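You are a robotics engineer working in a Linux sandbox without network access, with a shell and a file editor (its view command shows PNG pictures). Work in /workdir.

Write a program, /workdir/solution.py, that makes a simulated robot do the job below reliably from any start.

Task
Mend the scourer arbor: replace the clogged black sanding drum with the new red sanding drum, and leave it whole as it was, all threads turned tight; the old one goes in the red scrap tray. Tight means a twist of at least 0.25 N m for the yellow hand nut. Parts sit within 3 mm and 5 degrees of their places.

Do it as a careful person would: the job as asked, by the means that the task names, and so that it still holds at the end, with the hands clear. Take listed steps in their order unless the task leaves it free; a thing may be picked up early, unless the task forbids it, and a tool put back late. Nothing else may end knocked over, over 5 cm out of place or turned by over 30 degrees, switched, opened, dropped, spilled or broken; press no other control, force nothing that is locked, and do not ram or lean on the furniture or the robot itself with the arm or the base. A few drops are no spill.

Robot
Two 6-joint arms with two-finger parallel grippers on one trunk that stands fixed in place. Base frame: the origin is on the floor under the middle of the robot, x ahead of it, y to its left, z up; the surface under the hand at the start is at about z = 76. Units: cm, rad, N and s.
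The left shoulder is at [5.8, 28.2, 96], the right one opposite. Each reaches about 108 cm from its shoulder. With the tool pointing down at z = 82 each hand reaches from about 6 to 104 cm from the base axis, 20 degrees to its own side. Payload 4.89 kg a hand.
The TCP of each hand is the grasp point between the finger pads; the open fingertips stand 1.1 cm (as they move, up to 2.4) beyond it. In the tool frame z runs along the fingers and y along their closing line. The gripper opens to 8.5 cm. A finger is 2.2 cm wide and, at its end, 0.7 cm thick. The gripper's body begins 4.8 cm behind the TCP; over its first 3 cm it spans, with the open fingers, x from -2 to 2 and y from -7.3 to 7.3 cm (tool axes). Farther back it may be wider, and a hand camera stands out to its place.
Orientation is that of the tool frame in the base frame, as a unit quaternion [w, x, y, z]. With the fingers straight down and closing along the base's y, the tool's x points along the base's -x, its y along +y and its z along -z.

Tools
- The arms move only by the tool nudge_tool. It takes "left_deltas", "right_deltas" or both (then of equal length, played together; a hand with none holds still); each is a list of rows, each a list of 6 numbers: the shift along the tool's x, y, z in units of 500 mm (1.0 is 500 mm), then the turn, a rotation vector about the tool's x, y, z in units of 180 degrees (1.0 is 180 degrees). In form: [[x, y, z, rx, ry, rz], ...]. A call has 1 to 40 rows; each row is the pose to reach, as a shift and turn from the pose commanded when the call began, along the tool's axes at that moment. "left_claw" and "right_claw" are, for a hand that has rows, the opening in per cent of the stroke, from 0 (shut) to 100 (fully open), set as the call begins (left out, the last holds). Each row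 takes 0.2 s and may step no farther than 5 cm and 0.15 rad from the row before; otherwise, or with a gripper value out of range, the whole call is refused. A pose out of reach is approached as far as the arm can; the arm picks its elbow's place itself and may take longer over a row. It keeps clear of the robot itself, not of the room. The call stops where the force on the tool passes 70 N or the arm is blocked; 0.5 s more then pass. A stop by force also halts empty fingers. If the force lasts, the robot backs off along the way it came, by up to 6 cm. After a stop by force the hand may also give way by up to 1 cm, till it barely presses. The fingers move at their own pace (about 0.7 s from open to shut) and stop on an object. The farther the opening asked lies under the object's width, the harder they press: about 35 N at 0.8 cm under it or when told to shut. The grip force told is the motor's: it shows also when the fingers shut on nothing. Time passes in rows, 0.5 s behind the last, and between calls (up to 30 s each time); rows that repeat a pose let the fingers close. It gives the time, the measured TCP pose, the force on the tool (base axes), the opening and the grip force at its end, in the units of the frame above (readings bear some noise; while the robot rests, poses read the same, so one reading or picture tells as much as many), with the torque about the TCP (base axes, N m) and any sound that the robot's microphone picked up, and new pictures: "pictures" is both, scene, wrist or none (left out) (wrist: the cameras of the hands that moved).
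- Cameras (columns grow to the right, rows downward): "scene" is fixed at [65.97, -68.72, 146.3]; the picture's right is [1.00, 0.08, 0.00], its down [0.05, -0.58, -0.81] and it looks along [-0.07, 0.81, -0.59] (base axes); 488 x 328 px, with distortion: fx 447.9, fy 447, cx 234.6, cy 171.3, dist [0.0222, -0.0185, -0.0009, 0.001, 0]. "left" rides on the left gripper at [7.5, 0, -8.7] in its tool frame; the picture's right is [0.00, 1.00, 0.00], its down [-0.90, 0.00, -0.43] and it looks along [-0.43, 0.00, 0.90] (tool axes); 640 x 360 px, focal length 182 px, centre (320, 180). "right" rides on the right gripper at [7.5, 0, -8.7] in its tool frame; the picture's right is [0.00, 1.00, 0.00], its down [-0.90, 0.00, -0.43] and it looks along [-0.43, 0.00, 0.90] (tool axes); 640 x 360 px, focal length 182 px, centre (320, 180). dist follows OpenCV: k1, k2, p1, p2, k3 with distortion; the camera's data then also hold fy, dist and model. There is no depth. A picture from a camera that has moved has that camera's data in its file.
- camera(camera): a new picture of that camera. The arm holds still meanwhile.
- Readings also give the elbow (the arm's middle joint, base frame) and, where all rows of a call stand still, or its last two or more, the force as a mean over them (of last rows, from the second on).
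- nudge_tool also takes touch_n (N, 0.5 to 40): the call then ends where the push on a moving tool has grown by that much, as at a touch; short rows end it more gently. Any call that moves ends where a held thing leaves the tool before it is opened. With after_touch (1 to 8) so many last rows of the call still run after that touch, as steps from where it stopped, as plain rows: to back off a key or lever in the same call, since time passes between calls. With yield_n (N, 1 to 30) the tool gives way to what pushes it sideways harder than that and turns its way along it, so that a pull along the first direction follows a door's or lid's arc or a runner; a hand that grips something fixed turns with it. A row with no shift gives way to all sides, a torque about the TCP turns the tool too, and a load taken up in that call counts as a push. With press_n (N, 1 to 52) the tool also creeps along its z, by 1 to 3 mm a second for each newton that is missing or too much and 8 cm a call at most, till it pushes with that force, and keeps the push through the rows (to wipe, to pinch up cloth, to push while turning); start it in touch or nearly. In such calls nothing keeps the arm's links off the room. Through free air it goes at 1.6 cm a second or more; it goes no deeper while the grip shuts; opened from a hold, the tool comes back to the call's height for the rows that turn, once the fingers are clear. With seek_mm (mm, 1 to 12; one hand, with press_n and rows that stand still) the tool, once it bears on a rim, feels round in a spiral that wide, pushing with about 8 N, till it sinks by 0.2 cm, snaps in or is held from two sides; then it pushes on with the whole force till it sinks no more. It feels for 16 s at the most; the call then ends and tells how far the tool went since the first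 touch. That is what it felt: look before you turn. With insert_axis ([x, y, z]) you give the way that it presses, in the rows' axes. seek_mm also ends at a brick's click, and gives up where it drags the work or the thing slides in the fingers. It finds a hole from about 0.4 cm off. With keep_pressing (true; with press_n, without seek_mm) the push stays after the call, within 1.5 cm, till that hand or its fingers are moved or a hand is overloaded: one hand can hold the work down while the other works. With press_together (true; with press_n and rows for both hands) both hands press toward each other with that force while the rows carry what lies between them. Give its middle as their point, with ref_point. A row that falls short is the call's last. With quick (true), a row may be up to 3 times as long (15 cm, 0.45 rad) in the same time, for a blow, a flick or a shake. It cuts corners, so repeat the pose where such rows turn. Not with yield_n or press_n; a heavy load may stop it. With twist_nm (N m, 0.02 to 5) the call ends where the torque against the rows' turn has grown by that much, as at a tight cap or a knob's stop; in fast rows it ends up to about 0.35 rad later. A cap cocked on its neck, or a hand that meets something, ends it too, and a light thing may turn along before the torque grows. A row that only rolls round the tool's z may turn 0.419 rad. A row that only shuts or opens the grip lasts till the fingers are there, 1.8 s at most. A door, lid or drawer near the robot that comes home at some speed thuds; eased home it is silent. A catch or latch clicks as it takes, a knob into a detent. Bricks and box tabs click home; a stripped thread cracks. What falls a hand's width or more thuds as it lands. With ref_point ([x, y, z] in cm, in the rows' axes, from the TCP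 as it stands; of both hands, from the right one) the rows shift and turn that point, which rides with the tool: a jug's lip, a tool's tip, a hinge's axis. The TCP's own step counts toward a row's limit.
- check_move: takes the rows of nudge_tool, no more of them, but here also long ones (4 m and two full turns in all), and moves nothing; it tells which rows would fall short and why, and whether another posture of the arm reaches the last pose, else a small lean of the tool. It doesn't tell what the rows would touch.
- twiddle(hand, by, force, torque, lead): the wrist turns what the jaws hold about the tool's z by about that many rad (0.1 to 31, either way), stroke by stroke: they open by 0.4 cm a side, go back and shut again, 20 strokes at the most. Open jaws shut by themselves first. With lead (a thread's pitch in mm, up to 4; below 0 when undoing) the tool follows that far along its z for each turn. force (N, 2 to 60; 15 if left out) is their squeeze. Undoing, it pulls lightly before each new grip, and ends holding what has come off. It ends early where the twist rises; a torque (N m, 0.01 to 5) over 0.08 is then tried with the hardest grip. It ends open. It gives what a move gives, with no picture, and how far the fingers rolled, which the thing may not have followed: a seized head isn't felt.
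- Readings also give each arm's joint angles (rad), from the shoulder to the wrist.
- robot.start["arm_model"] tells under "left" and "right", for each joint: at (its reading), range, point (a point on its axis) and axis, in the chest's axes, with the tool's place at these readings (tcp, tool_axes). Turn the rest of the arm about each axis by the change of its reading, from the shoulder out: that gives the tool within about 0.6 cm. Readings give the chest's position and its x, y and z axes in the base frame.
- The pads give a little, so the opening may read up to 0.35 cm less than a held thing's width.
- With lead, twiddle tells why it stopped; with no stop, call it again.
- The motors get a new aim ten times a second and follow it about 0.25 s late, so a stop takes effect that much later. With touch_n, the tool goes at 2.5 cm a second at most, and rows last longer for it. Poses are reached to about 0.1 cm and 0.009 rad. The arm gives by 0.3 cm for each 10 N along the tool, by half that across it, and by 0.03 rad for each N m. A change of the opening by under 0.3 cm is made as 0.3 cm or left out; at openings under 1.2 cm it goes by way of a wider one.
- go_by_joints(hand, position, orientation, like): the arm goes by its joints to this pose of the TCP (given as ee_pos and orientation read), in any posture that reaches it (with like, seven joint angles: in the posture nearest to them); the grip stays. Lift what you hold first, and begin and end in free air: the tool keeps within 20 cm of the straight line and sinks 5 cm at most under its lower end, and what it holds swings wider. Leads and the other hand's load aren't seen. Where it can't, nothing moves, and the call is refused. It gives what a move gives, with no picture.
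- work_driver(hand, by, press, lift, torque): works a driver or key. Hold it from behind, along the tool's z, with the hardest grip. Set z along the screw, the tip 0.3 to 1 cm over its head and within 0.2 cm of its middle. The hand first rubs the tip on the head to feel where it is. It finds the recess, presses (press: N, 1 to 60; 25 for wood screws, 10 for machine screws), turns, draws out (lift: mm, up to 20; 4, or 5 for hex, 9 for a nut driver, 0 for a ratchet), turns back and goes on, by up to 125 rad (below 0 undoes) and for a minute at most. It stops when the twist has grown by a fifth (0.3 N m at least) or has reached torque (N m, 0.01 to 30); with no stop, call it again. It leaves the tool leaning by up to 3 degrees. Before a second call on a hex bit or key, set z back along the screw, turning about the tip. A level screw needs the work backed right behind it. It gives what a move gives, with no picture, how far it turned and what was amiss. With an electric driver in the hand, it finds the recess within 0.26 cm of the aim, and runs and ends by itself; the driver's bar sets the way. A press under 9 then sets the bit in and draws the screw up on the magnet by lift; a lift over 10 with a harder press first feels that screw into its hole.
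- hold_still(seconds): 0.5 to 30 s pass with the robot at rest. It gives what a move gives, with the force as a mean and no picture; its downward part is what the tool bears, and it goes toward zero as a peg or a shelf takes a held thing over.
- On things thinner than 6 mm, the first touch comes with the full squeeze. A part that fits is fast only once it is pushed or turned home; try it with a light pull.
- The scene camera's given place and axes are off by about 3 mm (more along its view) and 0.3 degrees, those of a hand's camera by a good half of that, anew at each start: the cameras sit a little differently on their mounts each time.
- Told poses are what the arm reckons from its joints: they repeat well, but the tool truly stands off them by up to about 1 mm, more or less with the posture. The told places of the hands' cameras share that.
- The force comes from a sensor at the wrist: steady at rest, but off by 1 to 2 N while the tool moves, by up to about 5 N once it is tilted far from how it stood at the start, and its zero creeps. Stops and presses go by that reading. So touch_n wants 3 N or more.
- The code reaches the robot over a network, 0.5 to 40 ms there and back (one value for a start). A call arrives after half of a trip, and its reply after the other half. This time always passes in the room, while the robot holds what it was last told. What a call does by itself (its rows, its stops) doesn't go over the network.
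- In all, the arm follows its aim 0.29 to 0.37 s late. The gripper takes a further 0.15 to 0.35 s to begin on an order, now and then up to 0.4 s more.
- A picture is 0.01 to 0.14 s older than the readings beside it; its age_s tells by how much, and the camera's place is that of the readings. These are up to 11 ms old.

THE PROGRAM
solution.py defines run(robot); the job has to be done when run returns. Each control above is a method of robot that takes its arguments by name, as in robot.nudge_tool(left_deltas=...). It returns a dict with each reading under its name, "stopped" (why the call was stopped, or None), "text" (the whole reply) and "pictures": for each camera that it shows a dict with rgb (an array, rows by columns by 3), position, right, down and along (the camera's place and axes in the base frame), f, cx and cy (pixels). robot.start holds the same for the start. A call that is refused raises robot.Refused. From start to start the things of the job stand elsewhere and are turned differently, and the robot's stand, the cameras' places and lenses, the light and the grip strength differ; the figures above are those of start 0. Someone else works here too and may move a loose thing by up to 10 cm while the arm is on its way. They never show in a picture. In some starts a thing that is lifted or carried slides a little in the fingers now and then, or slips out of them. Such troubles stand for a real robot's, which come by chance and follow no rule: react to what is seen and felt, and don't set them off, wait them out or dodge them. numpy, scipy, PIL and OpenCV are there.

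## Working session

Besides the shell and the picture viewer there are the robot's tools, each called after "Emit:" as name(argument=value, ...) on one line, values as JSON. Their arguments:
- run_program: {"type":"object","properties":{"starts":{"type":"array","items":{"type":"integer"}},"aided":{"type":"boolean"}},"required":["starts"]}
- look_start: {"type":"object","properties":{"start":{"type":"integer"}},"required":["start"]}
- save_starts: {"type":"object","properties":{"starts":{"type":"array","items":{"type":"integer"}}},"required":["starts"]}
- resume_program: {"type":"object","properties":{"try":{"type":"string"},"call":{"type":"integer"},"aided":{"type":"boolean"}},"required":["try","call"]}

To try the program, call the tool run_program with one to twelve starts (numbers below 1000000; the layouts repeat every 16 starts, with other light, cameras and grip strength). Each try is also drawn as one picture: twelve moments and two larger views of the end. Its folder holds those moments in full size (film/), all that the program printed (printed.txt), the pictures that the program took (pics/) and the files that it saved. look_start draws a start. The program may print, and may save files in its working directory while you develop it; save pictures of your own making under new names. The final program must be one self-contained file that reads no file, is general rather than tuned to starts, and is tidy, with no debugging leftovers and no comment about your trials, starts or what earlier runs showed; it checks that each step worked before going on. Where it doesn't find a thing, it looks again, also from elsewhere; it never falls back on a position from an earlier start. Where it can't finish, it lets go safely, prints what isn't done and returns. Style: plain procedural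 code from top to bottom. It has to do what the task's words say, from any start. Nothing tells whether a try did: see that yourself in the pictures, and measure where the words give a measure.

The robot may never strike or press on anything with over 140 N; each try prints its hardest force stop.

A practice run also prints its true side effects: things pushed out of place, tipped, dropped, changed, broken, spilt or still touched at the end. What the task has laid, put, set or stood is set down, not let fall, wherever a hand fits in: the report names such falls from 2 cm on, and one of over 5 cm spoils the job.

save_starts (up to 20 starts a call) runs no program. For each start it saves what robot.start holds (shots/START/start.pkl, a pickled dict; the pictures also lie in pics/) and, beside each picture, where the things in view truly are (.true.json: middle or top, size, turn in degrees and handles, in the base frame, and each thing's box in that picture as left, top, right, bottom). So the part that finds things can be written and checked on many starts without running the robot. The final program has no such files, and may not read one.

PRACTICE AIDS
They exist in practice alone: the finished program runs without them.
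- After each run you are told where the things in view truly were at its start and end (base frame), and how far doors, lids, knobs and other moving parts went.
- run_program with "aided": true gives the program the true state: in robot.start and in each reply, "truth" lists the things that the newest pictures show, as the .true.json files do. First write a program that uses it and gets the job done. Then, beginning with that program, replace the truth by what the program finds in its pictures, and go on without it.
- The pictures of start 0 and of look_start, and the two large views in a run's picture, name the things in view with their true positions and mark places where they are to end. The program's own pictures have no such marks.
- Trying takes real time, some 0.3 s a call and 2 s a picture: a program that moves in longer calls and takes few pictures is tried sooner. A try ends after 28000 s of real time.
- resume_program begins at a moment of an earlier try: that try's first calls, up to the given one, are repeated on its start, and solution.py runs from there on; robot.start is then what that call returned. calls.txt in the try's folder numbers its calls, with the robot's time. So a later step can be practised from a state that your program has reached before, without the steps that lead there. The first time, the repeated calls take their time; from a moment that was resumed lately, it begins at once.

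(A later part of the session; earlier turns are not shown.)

View /workdir/pics/all_scene.png

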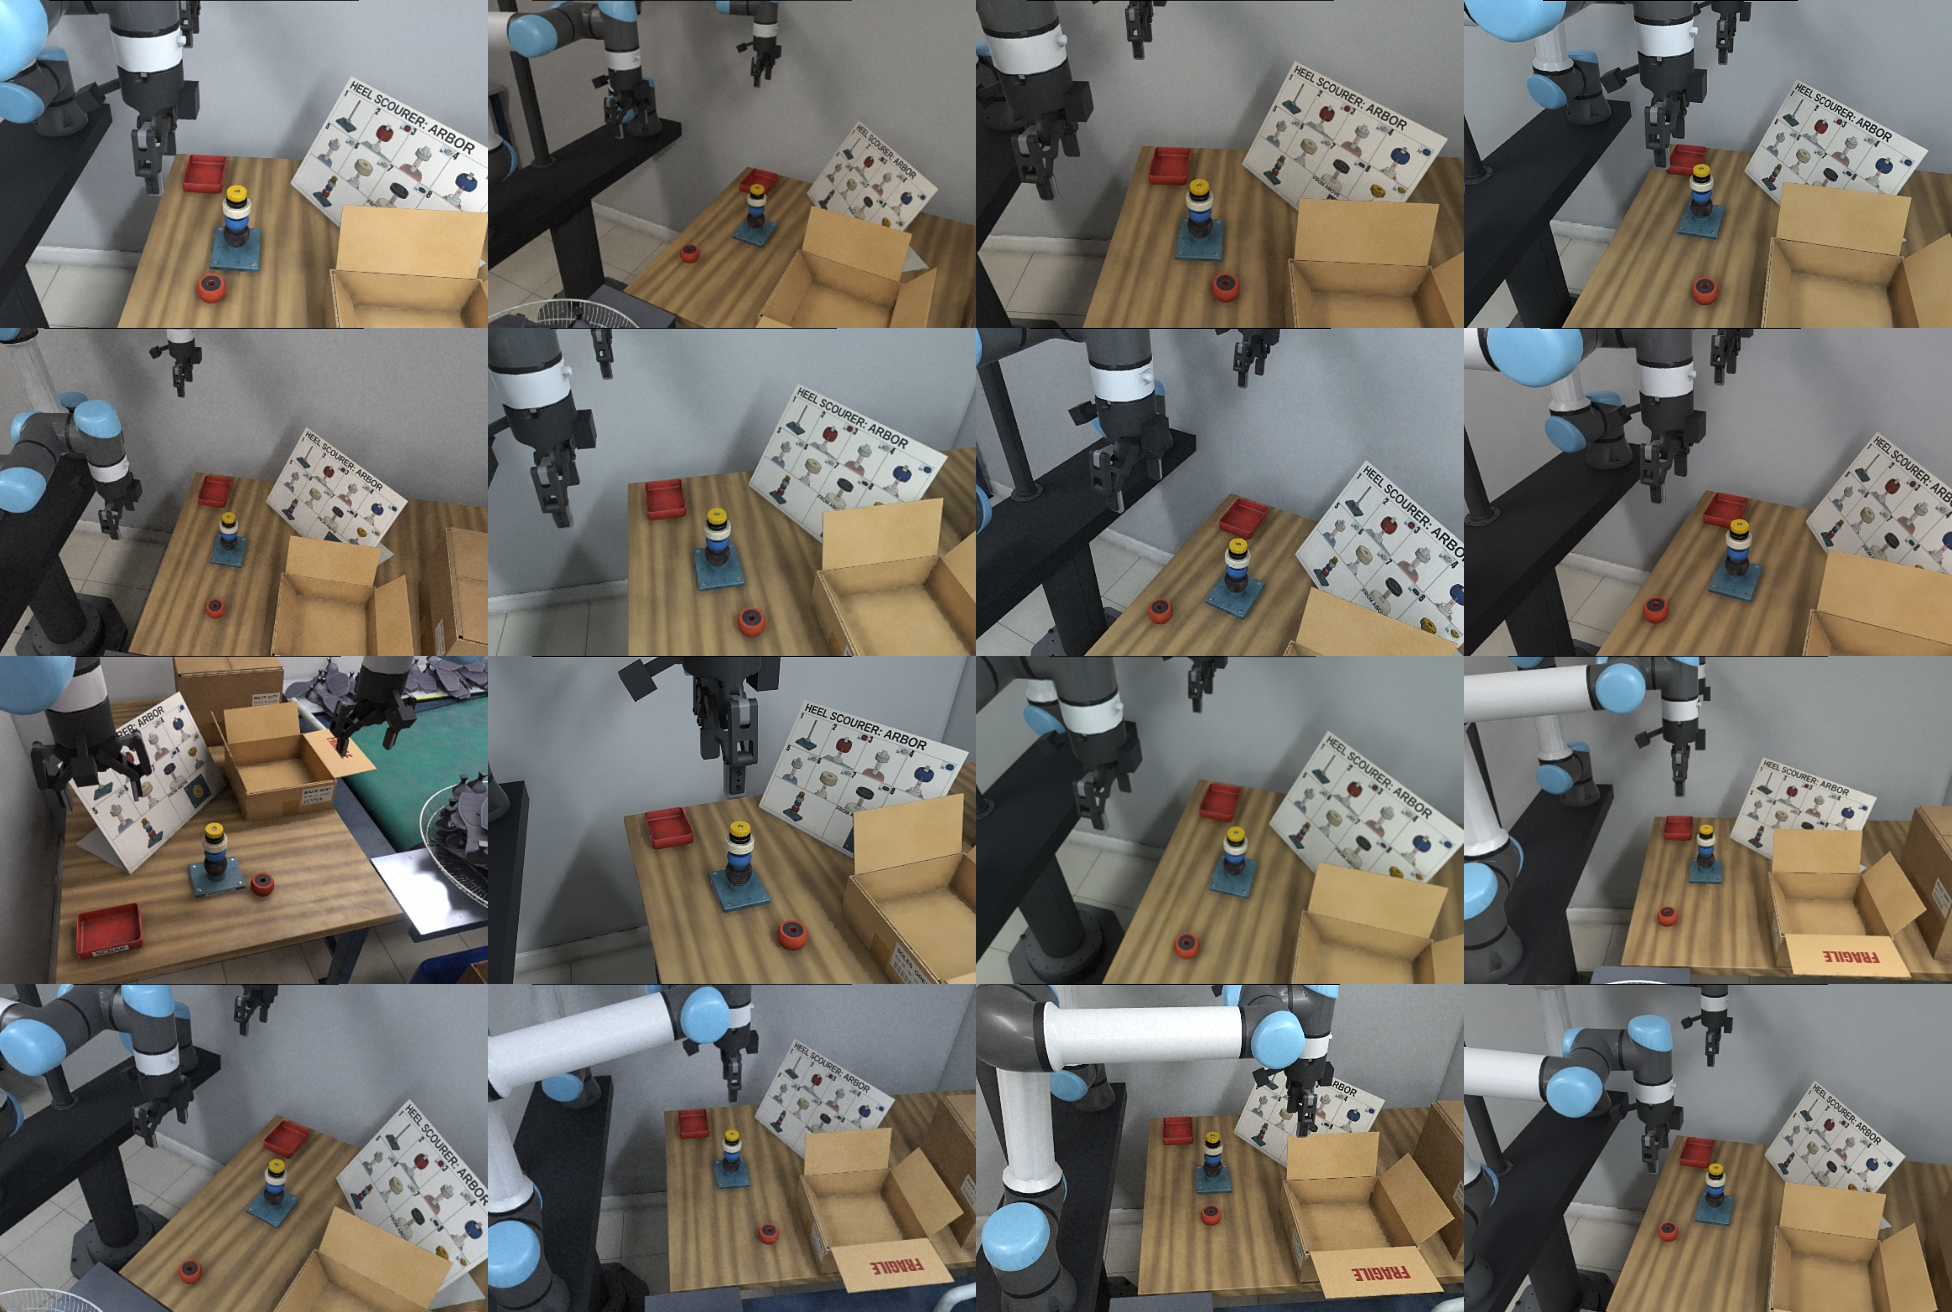

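View /workdir/pics/all_right.png

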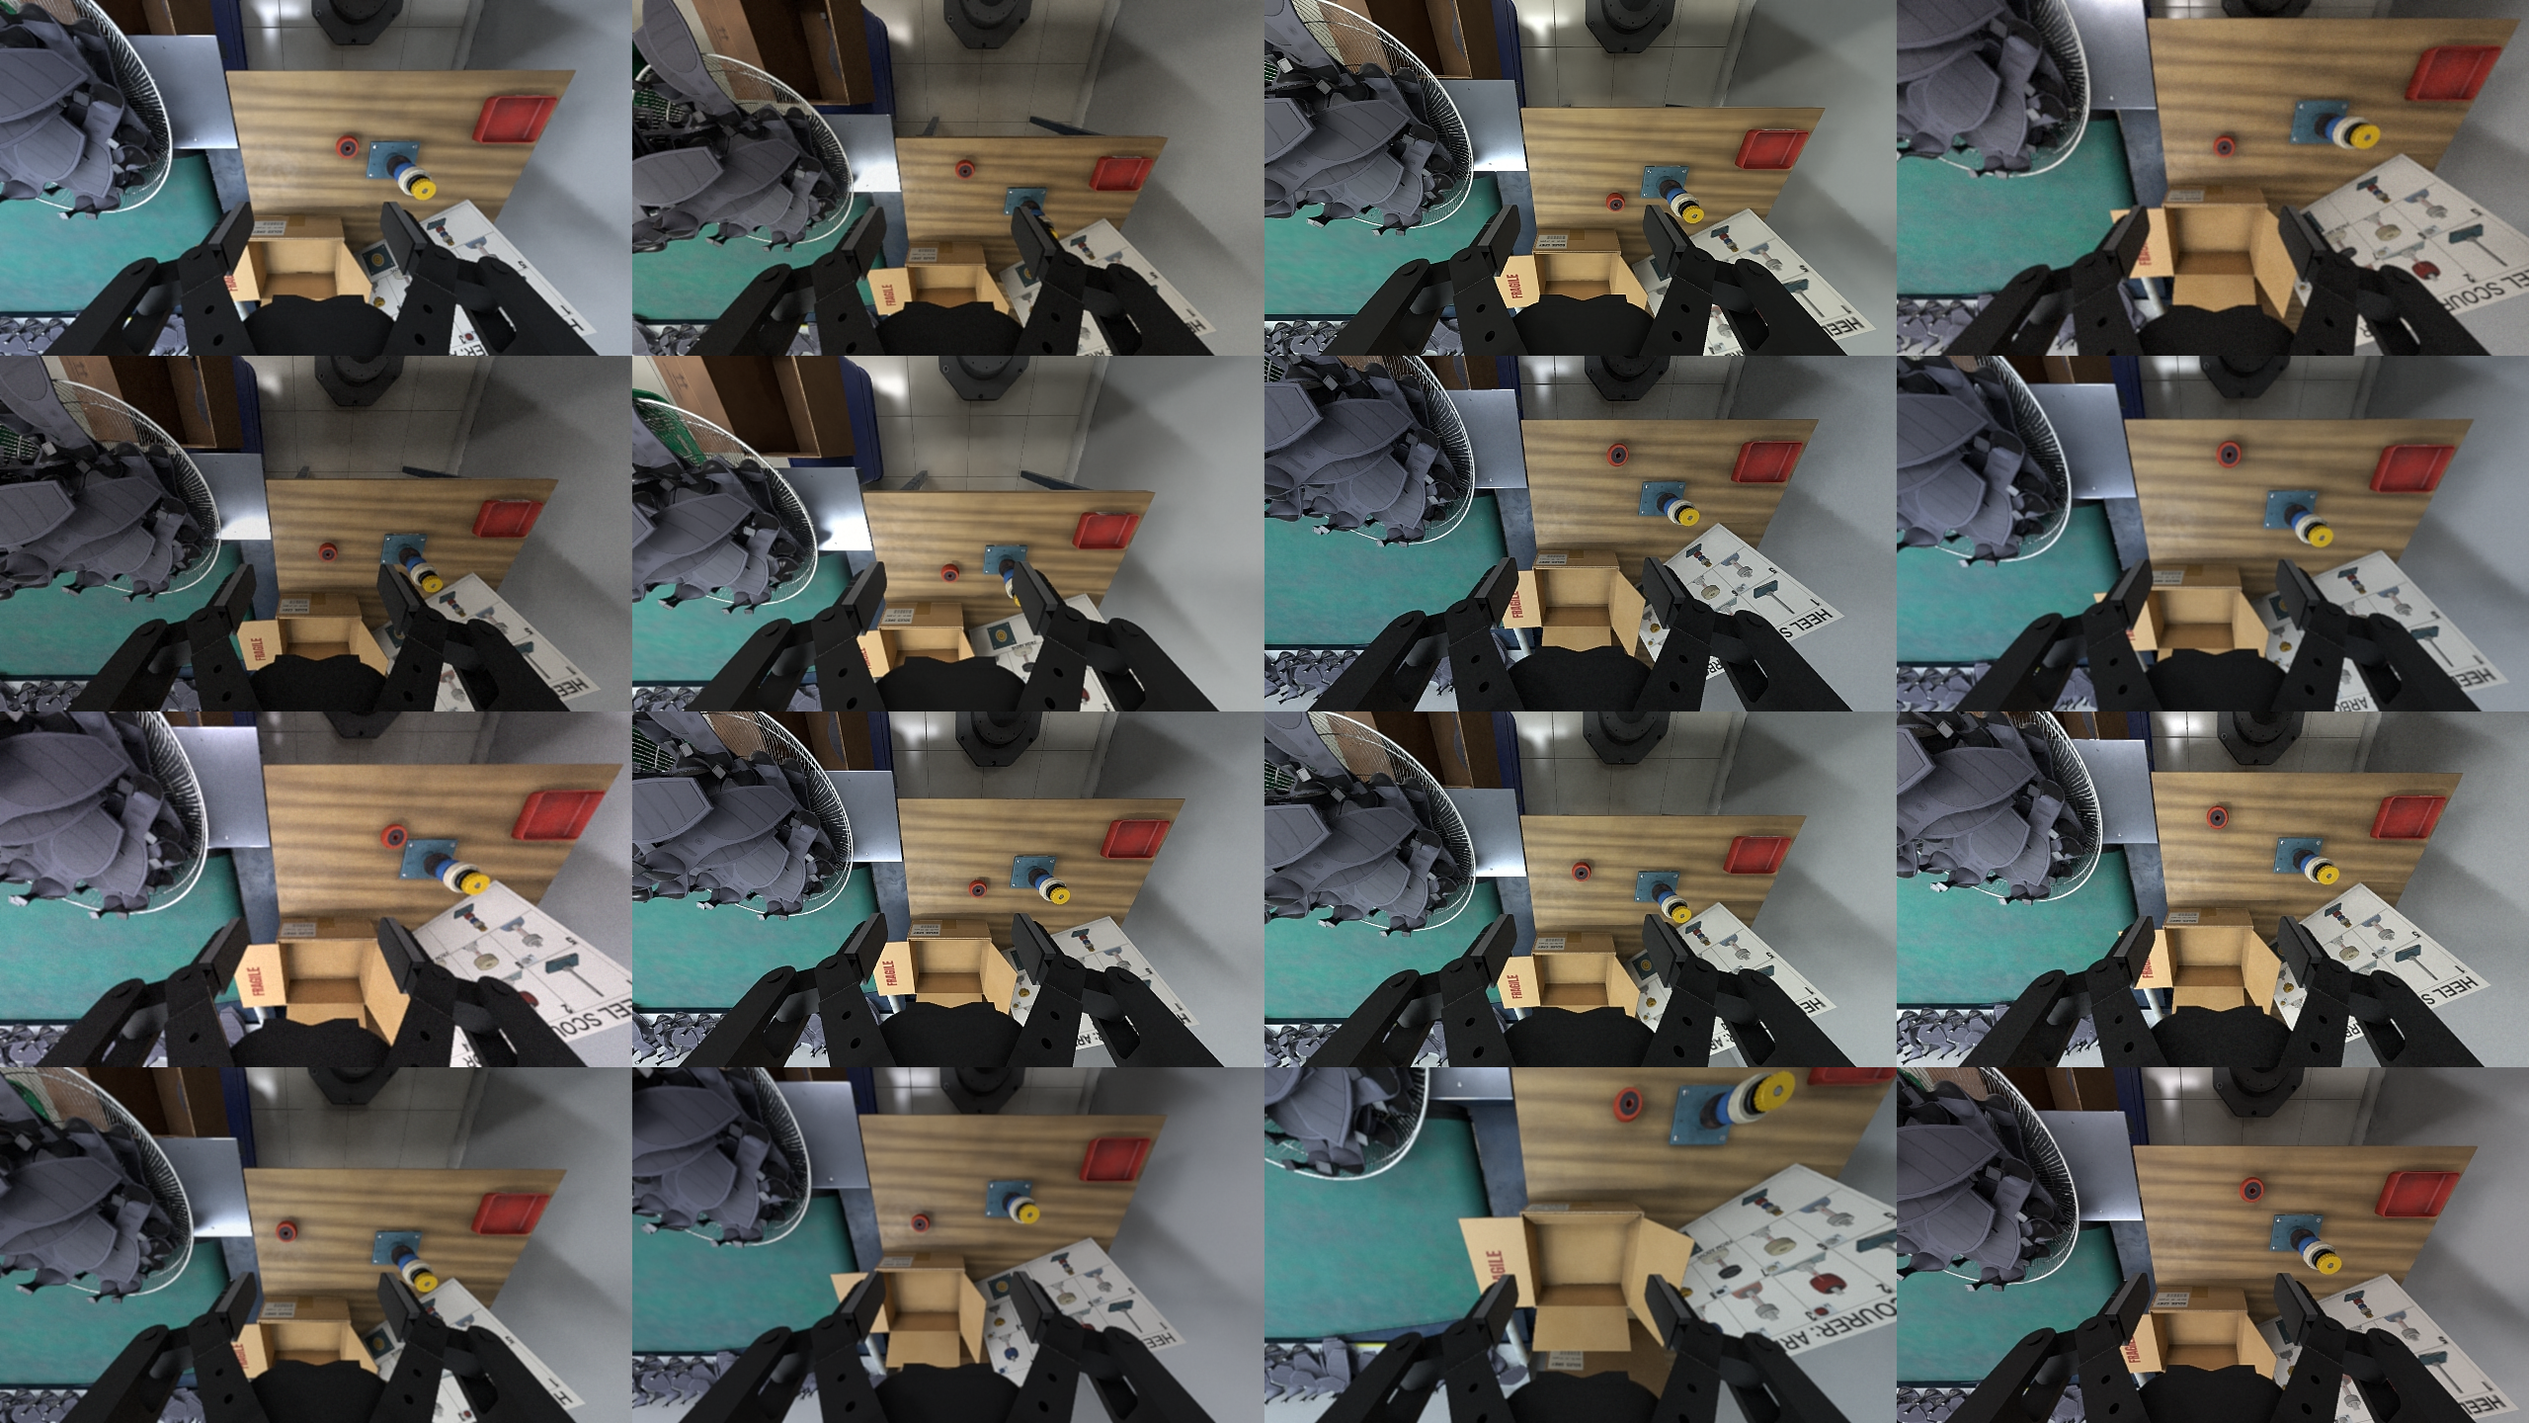

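```bash
cd /workdir; python3 -c "
from PIL import Image
a=Image.open('shots/9/pics/000_scene.png').crop((260,30,488,200)).resize((228*5,170*5),Image.LANCZOS)
b=Image.open('shots/9/pics/000_scene.png').crop((200,150,340,320)).resize((140*5,170*5),Image.LANCZOS)
M=Image.new('RGB',(a.size[0]+b.size[0],a.size[1]));M.paste(a,(0,0));M.paste(b,(a.size[0],0));M.save('pics/z.png')"
```

```text
(no output)
```

View /workdir/pics/z.png

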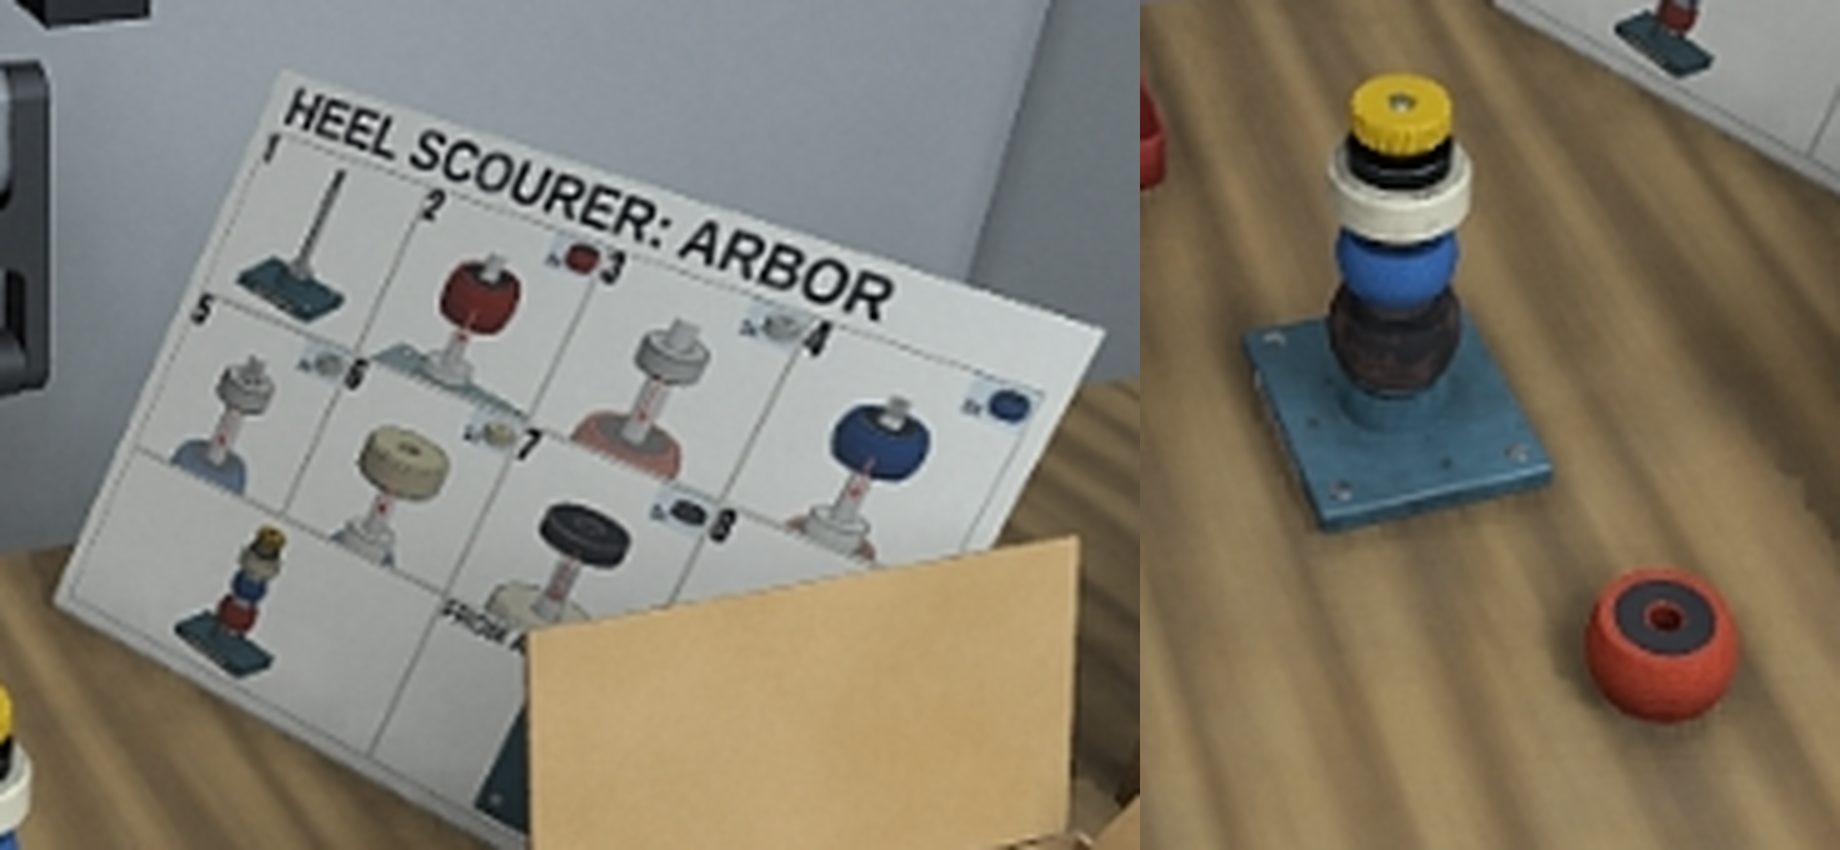

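```bash
mkdir -p /workdir/dev; cd /workdir; cat > dev/lib0.py <<'E'
import pickle
import numpy as np
from scipy.spatial.transform import Rotation as Rot
np.set_printoptions(precision=3, suppress=True, linewidth=160)
S = {}

def pose(hand):
    r = S['last']
    w, x, y, z = r[hand + '_orientation']
    return np.array(r[hand + '_ee_pos'], float), Rot.from_quat([x, y, z, w]).as_matrix()

def tool(yaw=0.0, tilt=0.0):
    """yaw deg: heading away from camera; tilt deg >0: fingers lean along heading -> camera under; <0 camera on top"""
    down = np.diag([-1.0, 1.0, -1.0])
    return Rot.from_euler('z', yaw, degrees=True).as_matrix() @ Rot.from_euler('y', -tilt, degrees=True).as_matrix() @ down

def show(r, hand, tag=''):
    p, R = pose(hand)
    print(f"{tag} t={r['t']:.1f} p={p} z={R[:,2]} y={R[:,1]} F={r[hand+'_ft_force']} T={r[hand+'_wrist_torque']} w={r[hand+'_gripper_width']} g={r[hand+'_grip_force']} stop={r['stopped']}")

def call(name, **kw):
    r = getattr(S['robot'], name)(**kw)
    if 'right_ee_pos' in r:
        S['last'] = r
    return r

def rows_to(hand, p, R, step=4.0, turn=0.13):
    p0, R0 = pose(hand)
    d = R0.T @ (np.array(p, float) - p0)
    v = Rot.from_matrix(R0.T @ R).as_rotvec()
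    n = int(max(1, np.ceil(np.linalg.norm(d) / step), np.ceil(np.linalg.norm(v) / turn)))
    return [list(np.r_[d * k / n / 50, v * k / n / np.pi]) for k in range(1, n + 1)]

def go(hand, p, R=None, claw=None, step=4.0, hold=0, tag='go', **kw):
    if R is None:
        R = pose(hand)[1]
    while True:
        rows = rows_to(hand, p, R, step)
        rows += [rows[-1]] * hold
        a = {hand + '_deltas': rows[:40]}
        if claw is not None:
            a[hand + '_claw'] = claw
        r = call('nudge_tool', **a, **kw)
        if len(rows) <= 40 or r['stopped']:
            break
    show(r, hand, tag)
    return r

def claw(hand, pct, n=4, tag='claw'):
    r = call('nudge_tool', **{hand + '_deltas': [[0] * 6] * n, hand + '_claw': pct})
    show(r, hand, tag)
    return r

def snap(cam, name):
    r = call('camera', camera=cam)
    d = dict(r['pictures'][cam])
    d['state'] = {k: v for k, v in S['last'].items() if k not in ('pictures', 'arm_model')}
    d['truth'] = r.get('truth')
    pickle.dump(d, open(name + '.pkl', 'wb'))
    return d

def begin(robot):
    S['robot'] = robot
    S['last'] = robot.start
E
cat > dev/t1.py <<'E'
def run(robot):
    begin(robot)
    A = np.array([61.0, -1.0, 76.0])
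    print(robot.start.get('truth'))
    r = go('right', A + [-3.9, -11.9, 20], tool(0, 0))
    print(r['text'])
    print(r.keys())
    r = go('right', A + [-3.9, -11.9, 6], tool(0, 0))
    snap('right', 'drum_top')
    r = robot.camera(camera='scene'); print(r['text']); print(r.keys())
    go('right', A + [-3.9, -11.9, 22], tool(0, 0))
    go('right', A + [0, 0, 22], tool(0, 0))
    go('right', A + [0, 0, 19], tool(0, 0))
    snap('right', 'nut_top')
    go('right', A + [0, -10, 24], tool(0, 0))
    go('right', A + [0, -10, 24], tool(-90, 0))
    go('right', A + [0, -10, 24], tool(-90, -65))
    print(S['last']['right_joint angles'])
    snap('right', 'side0')
    snap('scene', 'side0s')
    snap('left', 'side0l')
    go('right', A + [0, -9, 10], tool(-90, -65))
    snap('right', 'side1')
    snap('scene', 'side1s')
    go('right', A + [0, -7, 8], tool(-90, -85))
    snap('right', 'side2')
    snap('scene', 'side2s')
    go('right', A + [0, -12, 22], tool(-90, -65))
E
cat dev/lib0.py dev/t1.py > solution.py
```

```text
(no output)
```

Emit:
run_program(starts=[0], aided=true)

```text
start 0: the program ran to its end; ended at 19 s after 21 calls; force stops 0; side effects: none; picture: runs/002_start0/film.png
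truly, at the start (base frame, cm): new red sanding drum middle [57.1, -12.9, 77.5], turned 39.0 degrees; arbor spacer middle [61.0, -1.0, 83.2], turned -90.0 degrees; blue sanding drum middle [61.0, -1.0, 85.0], turned -90.0 degrees; felt bob middle [61.0, -1.0, 88.4], turned -90.0 degrees; arbor flange middle [61.0, -1.0, 89.9], turned -90.0 degrees; yellow hand nut middle [61.0, -1.0, 91.3], turned -90.0 degrees; clogged black sanding drum middle [61.0, -1.0, 81.1], turned -90.0 degrees; red scrap tray top [51.0, 24.0, 76.4], turned -90.0 degrees; red scrap tray middle [51.0, 24.0, 77.5], turned -90.0 degrees; low carton front flap middle [81.2, -26.0, 81.9], turned to -60.0 degrees (shut 0.0, open 150.0); low carton left flap middle [91.5, -11.5, 91.4], turned to 110.0 degrees (shut 0.0, open 150.0)
truly, at the end (base frame, cm): new red sanding drum middle [57.1, -12.9, 77.5], turned 39.0 degrees; blue sanding drum middle [61.0, -1.0, 85.0], turned -90.0 degrees; felt bob middle [61.0, -1.0, 88.4], turned -90.0 degrees; arbor flange middle [61.0, -1.0, 89.9], turned -90.0 degrees; yellow hand nut middle [61.0, -1.0, 91.3], turned -90.0 degrees; clogged black sanding drum middle [61.0, -1.0, 81.1], turned -90.0 degrees; red scrap tray top [51.0, 24.0, 76.4], turned -90.0 degrees; low carton front flap middle [81.2, -26.0, 81.9], turned to -60.0 degrees (shut 0.0, open 150.0); low carton left flap middle [91.5, -11.5, 91.4], turned to 110.0 degrees (shut 0.0, open 150.0); red scrap tray middle [51.0, 24.0, 77.5], turned -90.0 degrees; low carton middle [91.5, -26.0, 80.7], turned -90.0 degrees; arbor leaflet middle [92.9, 11.3, 89.3], turned -55.0 degrees
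truly, parts that move: low carton front flap turns from 0 (shut) to 150 (open) degrees: -60 at the start, -60 to -60 on the way, -60 at the end; low carton left flap turns from 0 (shut) to 150 (open) degrees: 110 at the start, 110 to 110 on the way, 110 at the end
left_elbow: [-0.41, 41.4, 137.99]
right_ee_pos: [57.07, -12.87, 96.01]
right_orientation: [0.0, 0.0, 1.0, 0.0]
right_ft_force: [-0.1, 0.0, 0.2]
right_wrist_torque: [-0.02, 0.0, 0.02]
right_gripper_width: 8.52
right_grip_force: 0.0
right_joint angles: [0.288, 0.281, 0.0, 1.728, 2.007, 1.571, 0.288]
right_elbow: [17.09, -38.0, 136.8]
right joints allow a turn about the tool's z of: [2.618, -3.316]
chest position: [-0.03, 0.0, 96.0]
chest axes: [[1.0, 0.0001, 0.0], [-0.0001, 1.0, 0.0], [0.0, 0.0, 1.0]]
dict_keys(['stopped', 'text', 't', 'left_ee_pos', 'left_orientation', 'left_ft_force', 'left_wrist_torque', 'left_gripper_width', 'left_grip_force', 'left_joint angles', 'left_elbow', 'right_ee_pos', 'right_orientation', 'right_ft_force', 'right_wrist_torque', 'right_gripper_width', 'right_grip_force', 'right_joint angles', 'right_elbow', "right joints allow a turn about the tool's z of", 'chest position', 'chest axes', 'truth', 'pictures'])
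go t=3.1 p=[ 57.06 -12.92  81.97] z=[ 0.  0. -1.] y=[0. 1. 0.] F=[0.0, 0.5, 0.2] T=[-0.06, 0.05, 0.01] w=8.52 g=0.1 stop=None
taken
dict_keys(['stopped', 'text', 'taken', 'truth', 'pictures'])
go t=4.8 p=[ 57.11 -12.9   98.03] z=[ 0.002  0.002 -1.   ] y=[-0.     1.     0.002] F=[-0.3, 0.0, -0.4] T=[-0.01, -0.03, -0.04] w=8.52 g=0.1 stop=None
go t=6.3 p=[61.04 -0.99 97.94] z=[-0.002 -0.004 -1.   ] y=[-0.     1.    -0.004] F=[0.2, -0.4, -0.2] T=[0.06, 0.02, 0.01] w=8.52 g=0.2 stop=None
go t=7.1 p=[61.04 -1.   94.96] z=[ 0.  0. -1.] y=[0. 1. 0.] F=[-0.1, -0.2, 0.2] T=[0.03, -0.01, -0.01] w=8.52 g=0.1 stop=None
go t=8.4 p=[ 60.94 -11.05  99.99] z=[ 0.     0.002 -1.   ] y=[0.    1.    0.002] F=[-0.6, -0.3, 0.0] T=[0.03, -0.06, -0.01] w=8.52 g=0.0 stop=None
go t=11.7 p=[ 61.03 -11.01  99.98] z=[-0.003  0.    -1.   ] y=[ 1.     0.    -0.003] F=[-0.4, -0.3, -0.3] T=[0.03, -0.04, -0.02] w=8.52 g=0.1 stop=None
go t=14.1 p=[ 61.03 -10.99 100.06] z=[ 0.003  0.906 -0.423] y=[ 1.    -0.003  0.002] F=[1.9, 0.5, -0.2] T=[-0.03, 0.13, 0.23] w=8.52 g=0.2 stop=None
[-0.079, 0.323, 0.0, 1.92, 2.079, 0.443, 1.389]
go t=15.7 p=[ 60.96 -10.01  85.99] z=[-0.005  0.906 -0.423] y=[ 1.     0.005 -0.   ] F=[1.6, 0.2, -0.3] T=[0.0, 0.12, 0.2] w=8.52 g=0.1 stop=None
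go t=17.1 p=[61.01 -8.01 84.04] z=[ 0.001  0.996 -0.085] y=[ 1.    -0.001  0.001] F=[1.6, 1.0, -1.3] T=[0.15, 0.02, 0.23] w=8.52 g=0.1 stop=None
go t=18.6 p=[ 61.01 -12.96  97.98] z=[-0.001  0.904 -0.427] y=[ 1.     0.001 -0.001] F=[1.8, 0.7, -0.6] T=[0.01, 0.12, 0.2] w=8.52 g=0.0 stop=None
```

```bash
cd /workdir; ls runs/002_start0 runs/002_start0/*/; cat runs/002_start0/calls.txt | head -30 | cut -c1-200; cat > dev/mont.py <<'E'
import sys,pickle,numpy as np
from PIL import Image,ImageDraw
# usage: mont.py out cols scale crop|- files...
out,cols,scale,crop=sys.argv[1],int(sys.argv[2]),float(sys.argv[3]),sys.argv[4]
ims=[]
for f in sys.argv[5:]:
    im=Image.fromarray(pickle.load(open(f,'rb'))['rgb']) if f.endswith('pkl') else Image.open(f).convert('RGB')
    if crop!='-': im=im.crop(tuple(map(int,crop.split(','))))
    im=im.resize((int(im.size[0]*scale),int(im.size[1]*scale)),Image.BICUBIC)
    ImageDraw.Draw(im).text((3,3),f.split('/')[-1],fill=(0,255,0))
    ims.append(im)
w,h=max(i.size[0] for i in ims),max(i.size[1] for i in ims)
M=Image.new('RGB',(w*cols,h*((len(ims)+cols-1)//cols)))
for i,im in enumerate(ims): M.paste(im,((i%cols)*w,(i//cols)*h))
M.save(out)
E
d=runs/002_start0; python3 dev/mont.py pics/m.png 3 1 - $d/{drum_top,nut_top,side0,side0l,side1,side2,side0s,side1s,side2s}.pkl
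```

```text
runs/002_start0:
calls.txt
drum_top.pkl
film
film.png
nut_top.pkl
pics
printed.txt
side0.pkl
side0l.pkl
side0s.pkl
side1.pkl
side1s.pkl
side2.pkl
side2s.pkl
solution.py

runs/002_start0/film/:
00_0s.png
01_3s.png
02_3s.png
03_8s.png
04_14s.png
05_14s.png
06_14s.png
07_14s.png
08_16s.png
09_17s.png
10_17s.png
11_19s.png

runs/002_start0/pics/:
000_left.json
000_left.png
000_right.json
000_right.png
000_scene.json
000_scene.png
003_right.json
003_right.png
004_scene.json
004_scene.png
008_right.json
008_right.png
014_right.json
014_right.png
015_scene.json
015_scene.png
016_left.json
016_left.png
018_right.json
018_right.png
019_scene.json
019_scene.png
021_right.json
021_right.png
022_scene.json
022_scene.png
1 1.7 s nudge_tool
2 3.1 s nudge_tool
3 3.1 s camera
4 3.2 s camera
5 4.8 s nudge_tool
6 6.3 s nudge_tool
7 7.1 s nudge_tool
8 7.2 s camera
9 8.4 s nudge_tool
10 11.7 s nudge_tool
11 14.1 s nudge_tool
12 14.1 s camera
13 14.2 s camera
14 14.2 s camera
15 15.7 s nudge_tool
16 15.7 s camera
17 15.7 s camera
18 17.1 s nudge_tool
19 17.1 s camera
20 17.1 s camera
21 18.6 s nudge_tool
```

View /workdir/pics/m.png

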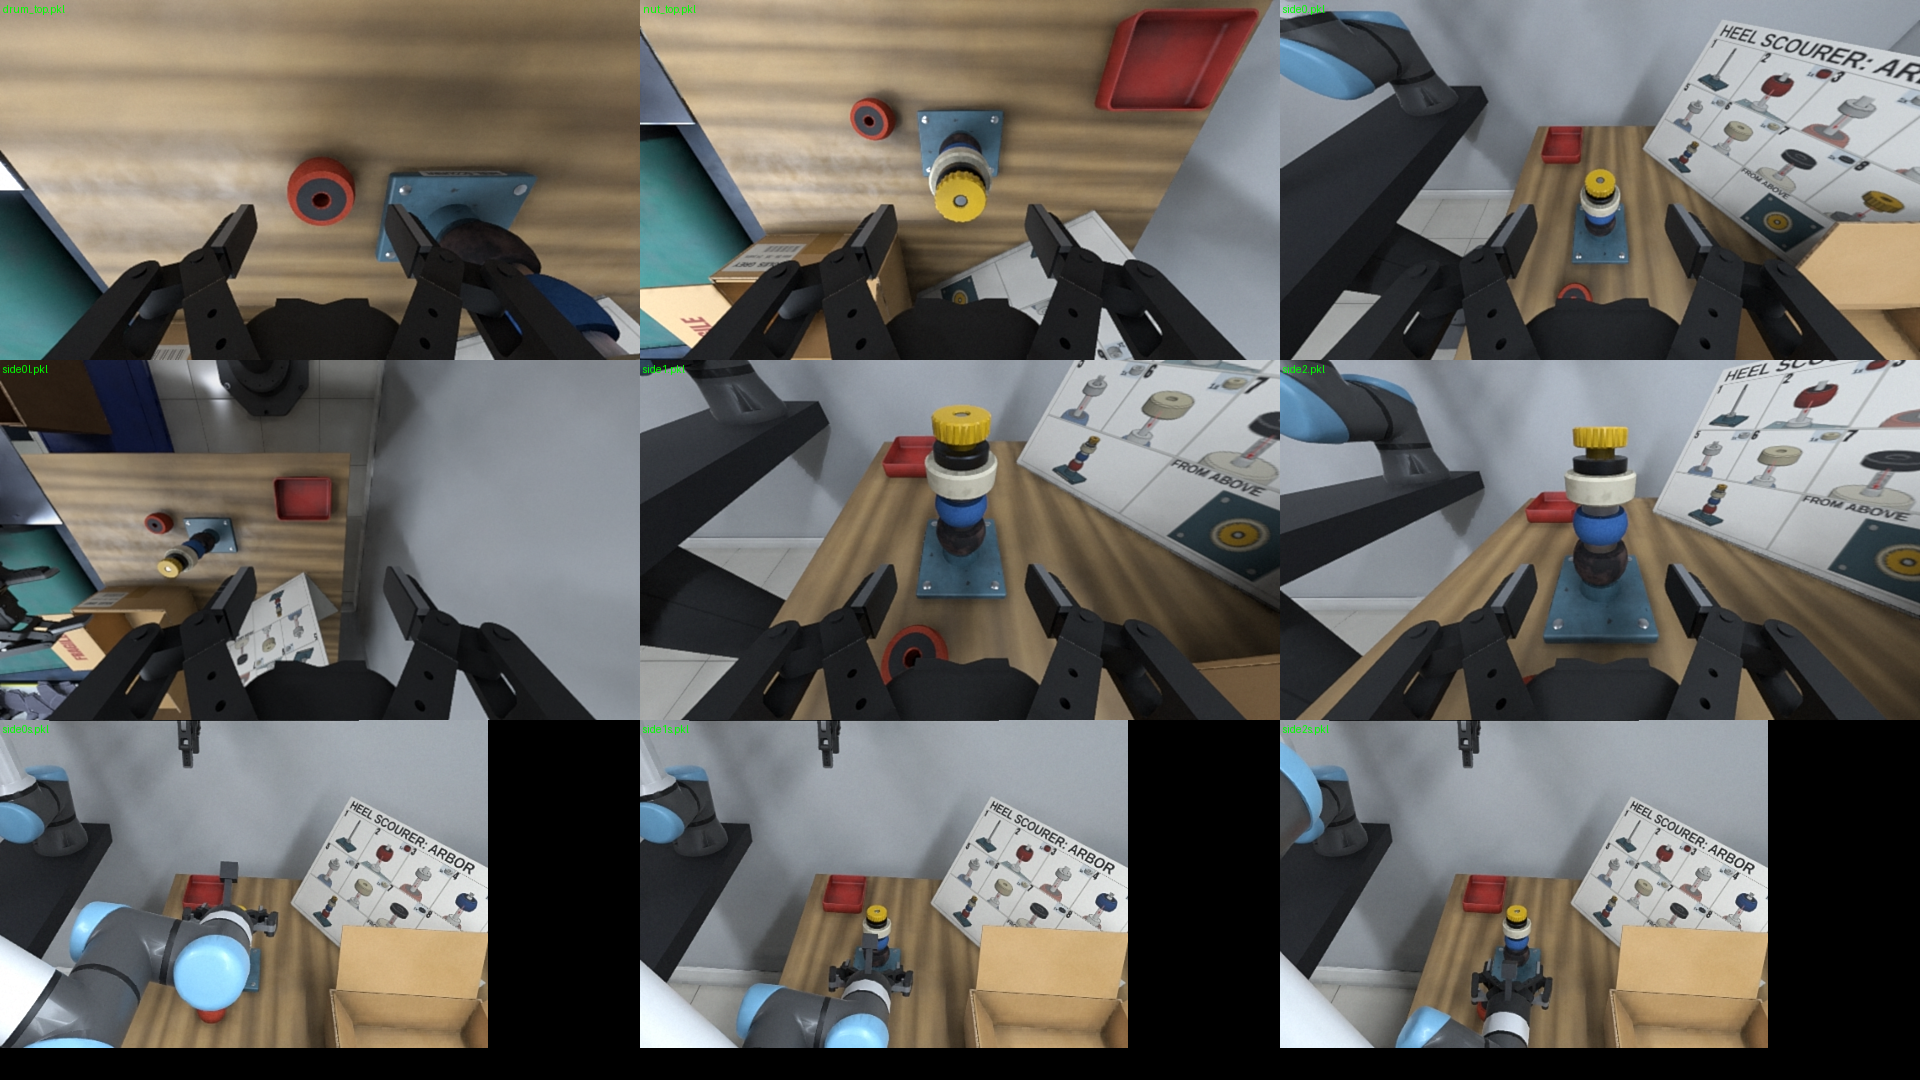

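```bash
cd /workdir; d=runs/002_start0; python3 dev/mont.py pics/m.png 4 4 260,30,380,260 $d/{drum_top,nut_top,side1,side2}.pkl
```

```text
(no output)
```

View /workdir/pics/m.png

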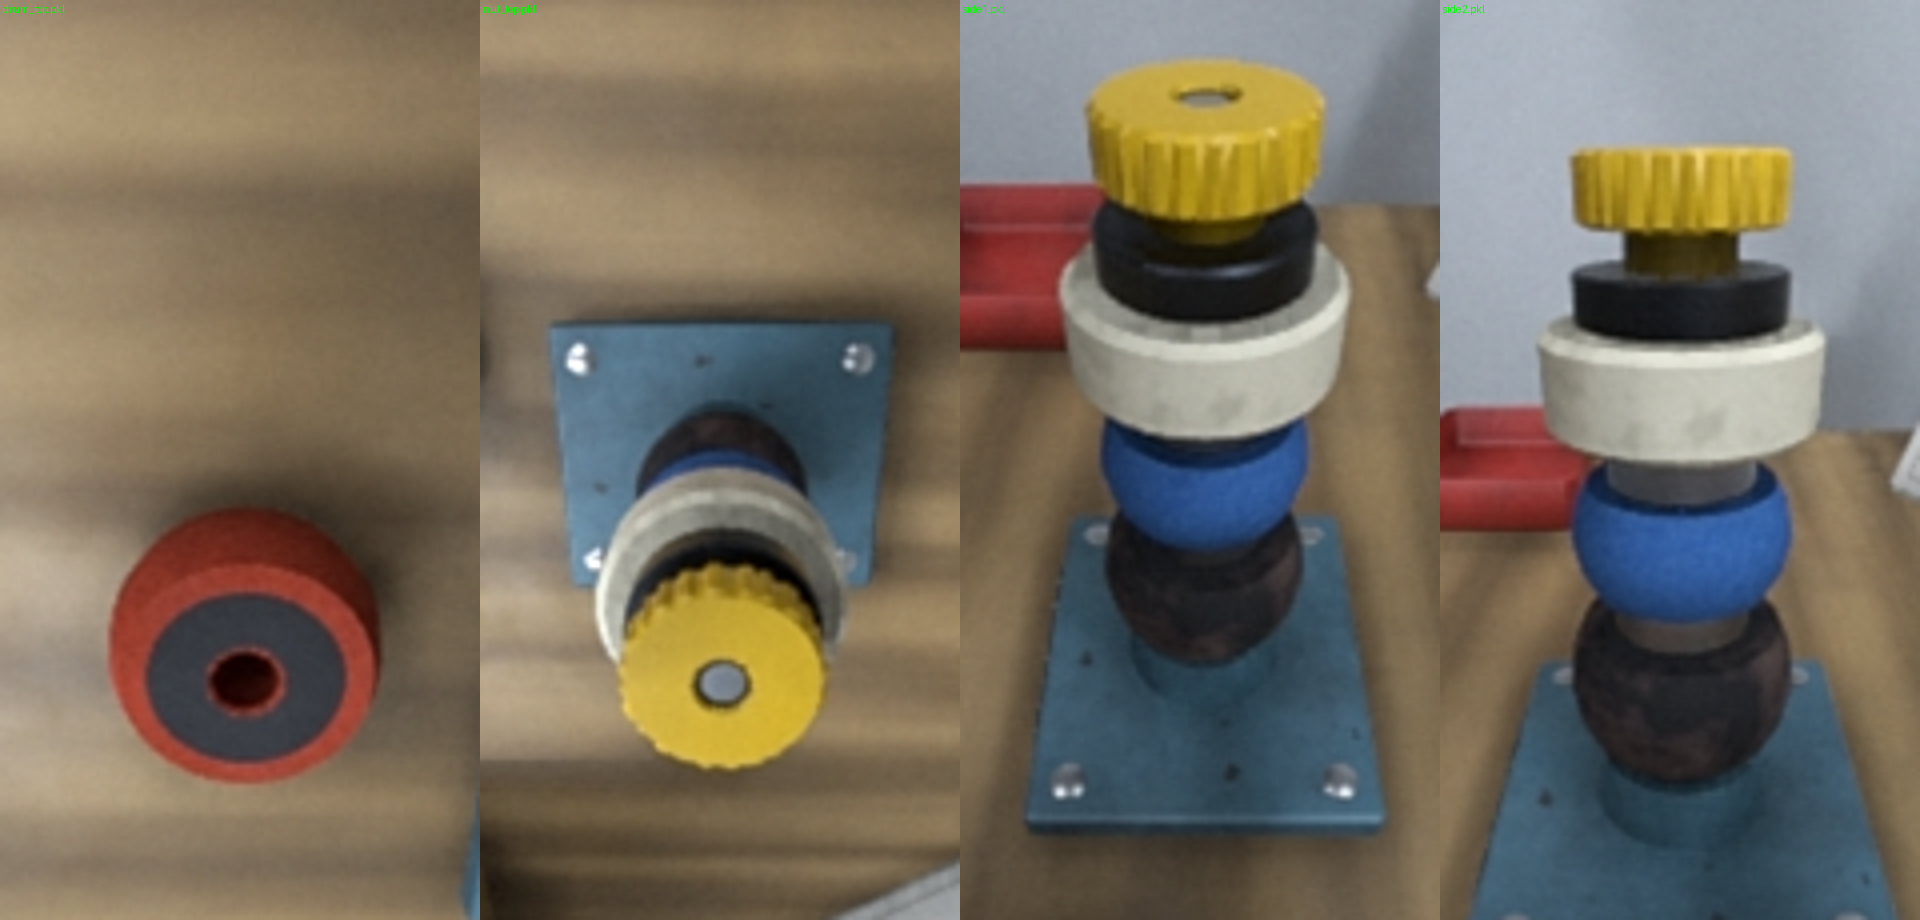

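```bash
cd /workdir; cat > dev/t2.py <<'E'
def tr(r):
    print([(t['name'], t['centre'], t.get('yaw'), t.get('tilt')) for t in r['truth'] if 'nut' in t['name'] and 'centre' in t])
def run(robot):
    begin(robot)
    A = np.array([61.0, -1.0, 76.0])
    go('right', A + [-12, -22, 8], tool(0, 0))
    for pct in (100, 66, 38):
        go('right', A + [-12, -22, 3.5], tool(0, 0), claw=pct, hold=4)
        r = go('right', A + [-12, -22, 0.5], tool(0, 0), step=0.1, touch_n=4, tag='touch')
        r = call('hold_still', seconds=0.5); show(r, 'right', 'still')
    print(r['text'])
    go('right', A + [-12, -22, 22], tool(0, 0))
    go('right', A + [0, 0, 22], tool(0, 0), claw=65)
    go('right', A + [0, 0, 17.1], tool(0, 0), hold=2)
    snap('right', 'n0')
    r = claw('right', 30, 6)
    snap('right', 'n1')
    for k in range(5):
        r = call('twiddle', hand='right', by=-6.28, lead=-1.5, force=30)
        show(r, 'right', 'tw')
        print([l for l in r['text'].split('\n') if not l.startswith(('left', 'chest', 'right_'))])
        print({k: v for k, v in r.items() if not k.startswith(('left', 'right', 'chest', 'text', 'truth', 'pict'))})
        d = snap('right', f'u{k}'); tr(d)
        if r['right_grip_force'] > 5: break
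    go('right', pose('right')[0] + [0, 0, 4], step=0.5, touch_n=15)
    d = snap('right', 'up'); tr(d)
    snap('scene', 'ups')
E
cat dev/lib0.py dev/t2.py > solution.py
```

```text
(no output)
```

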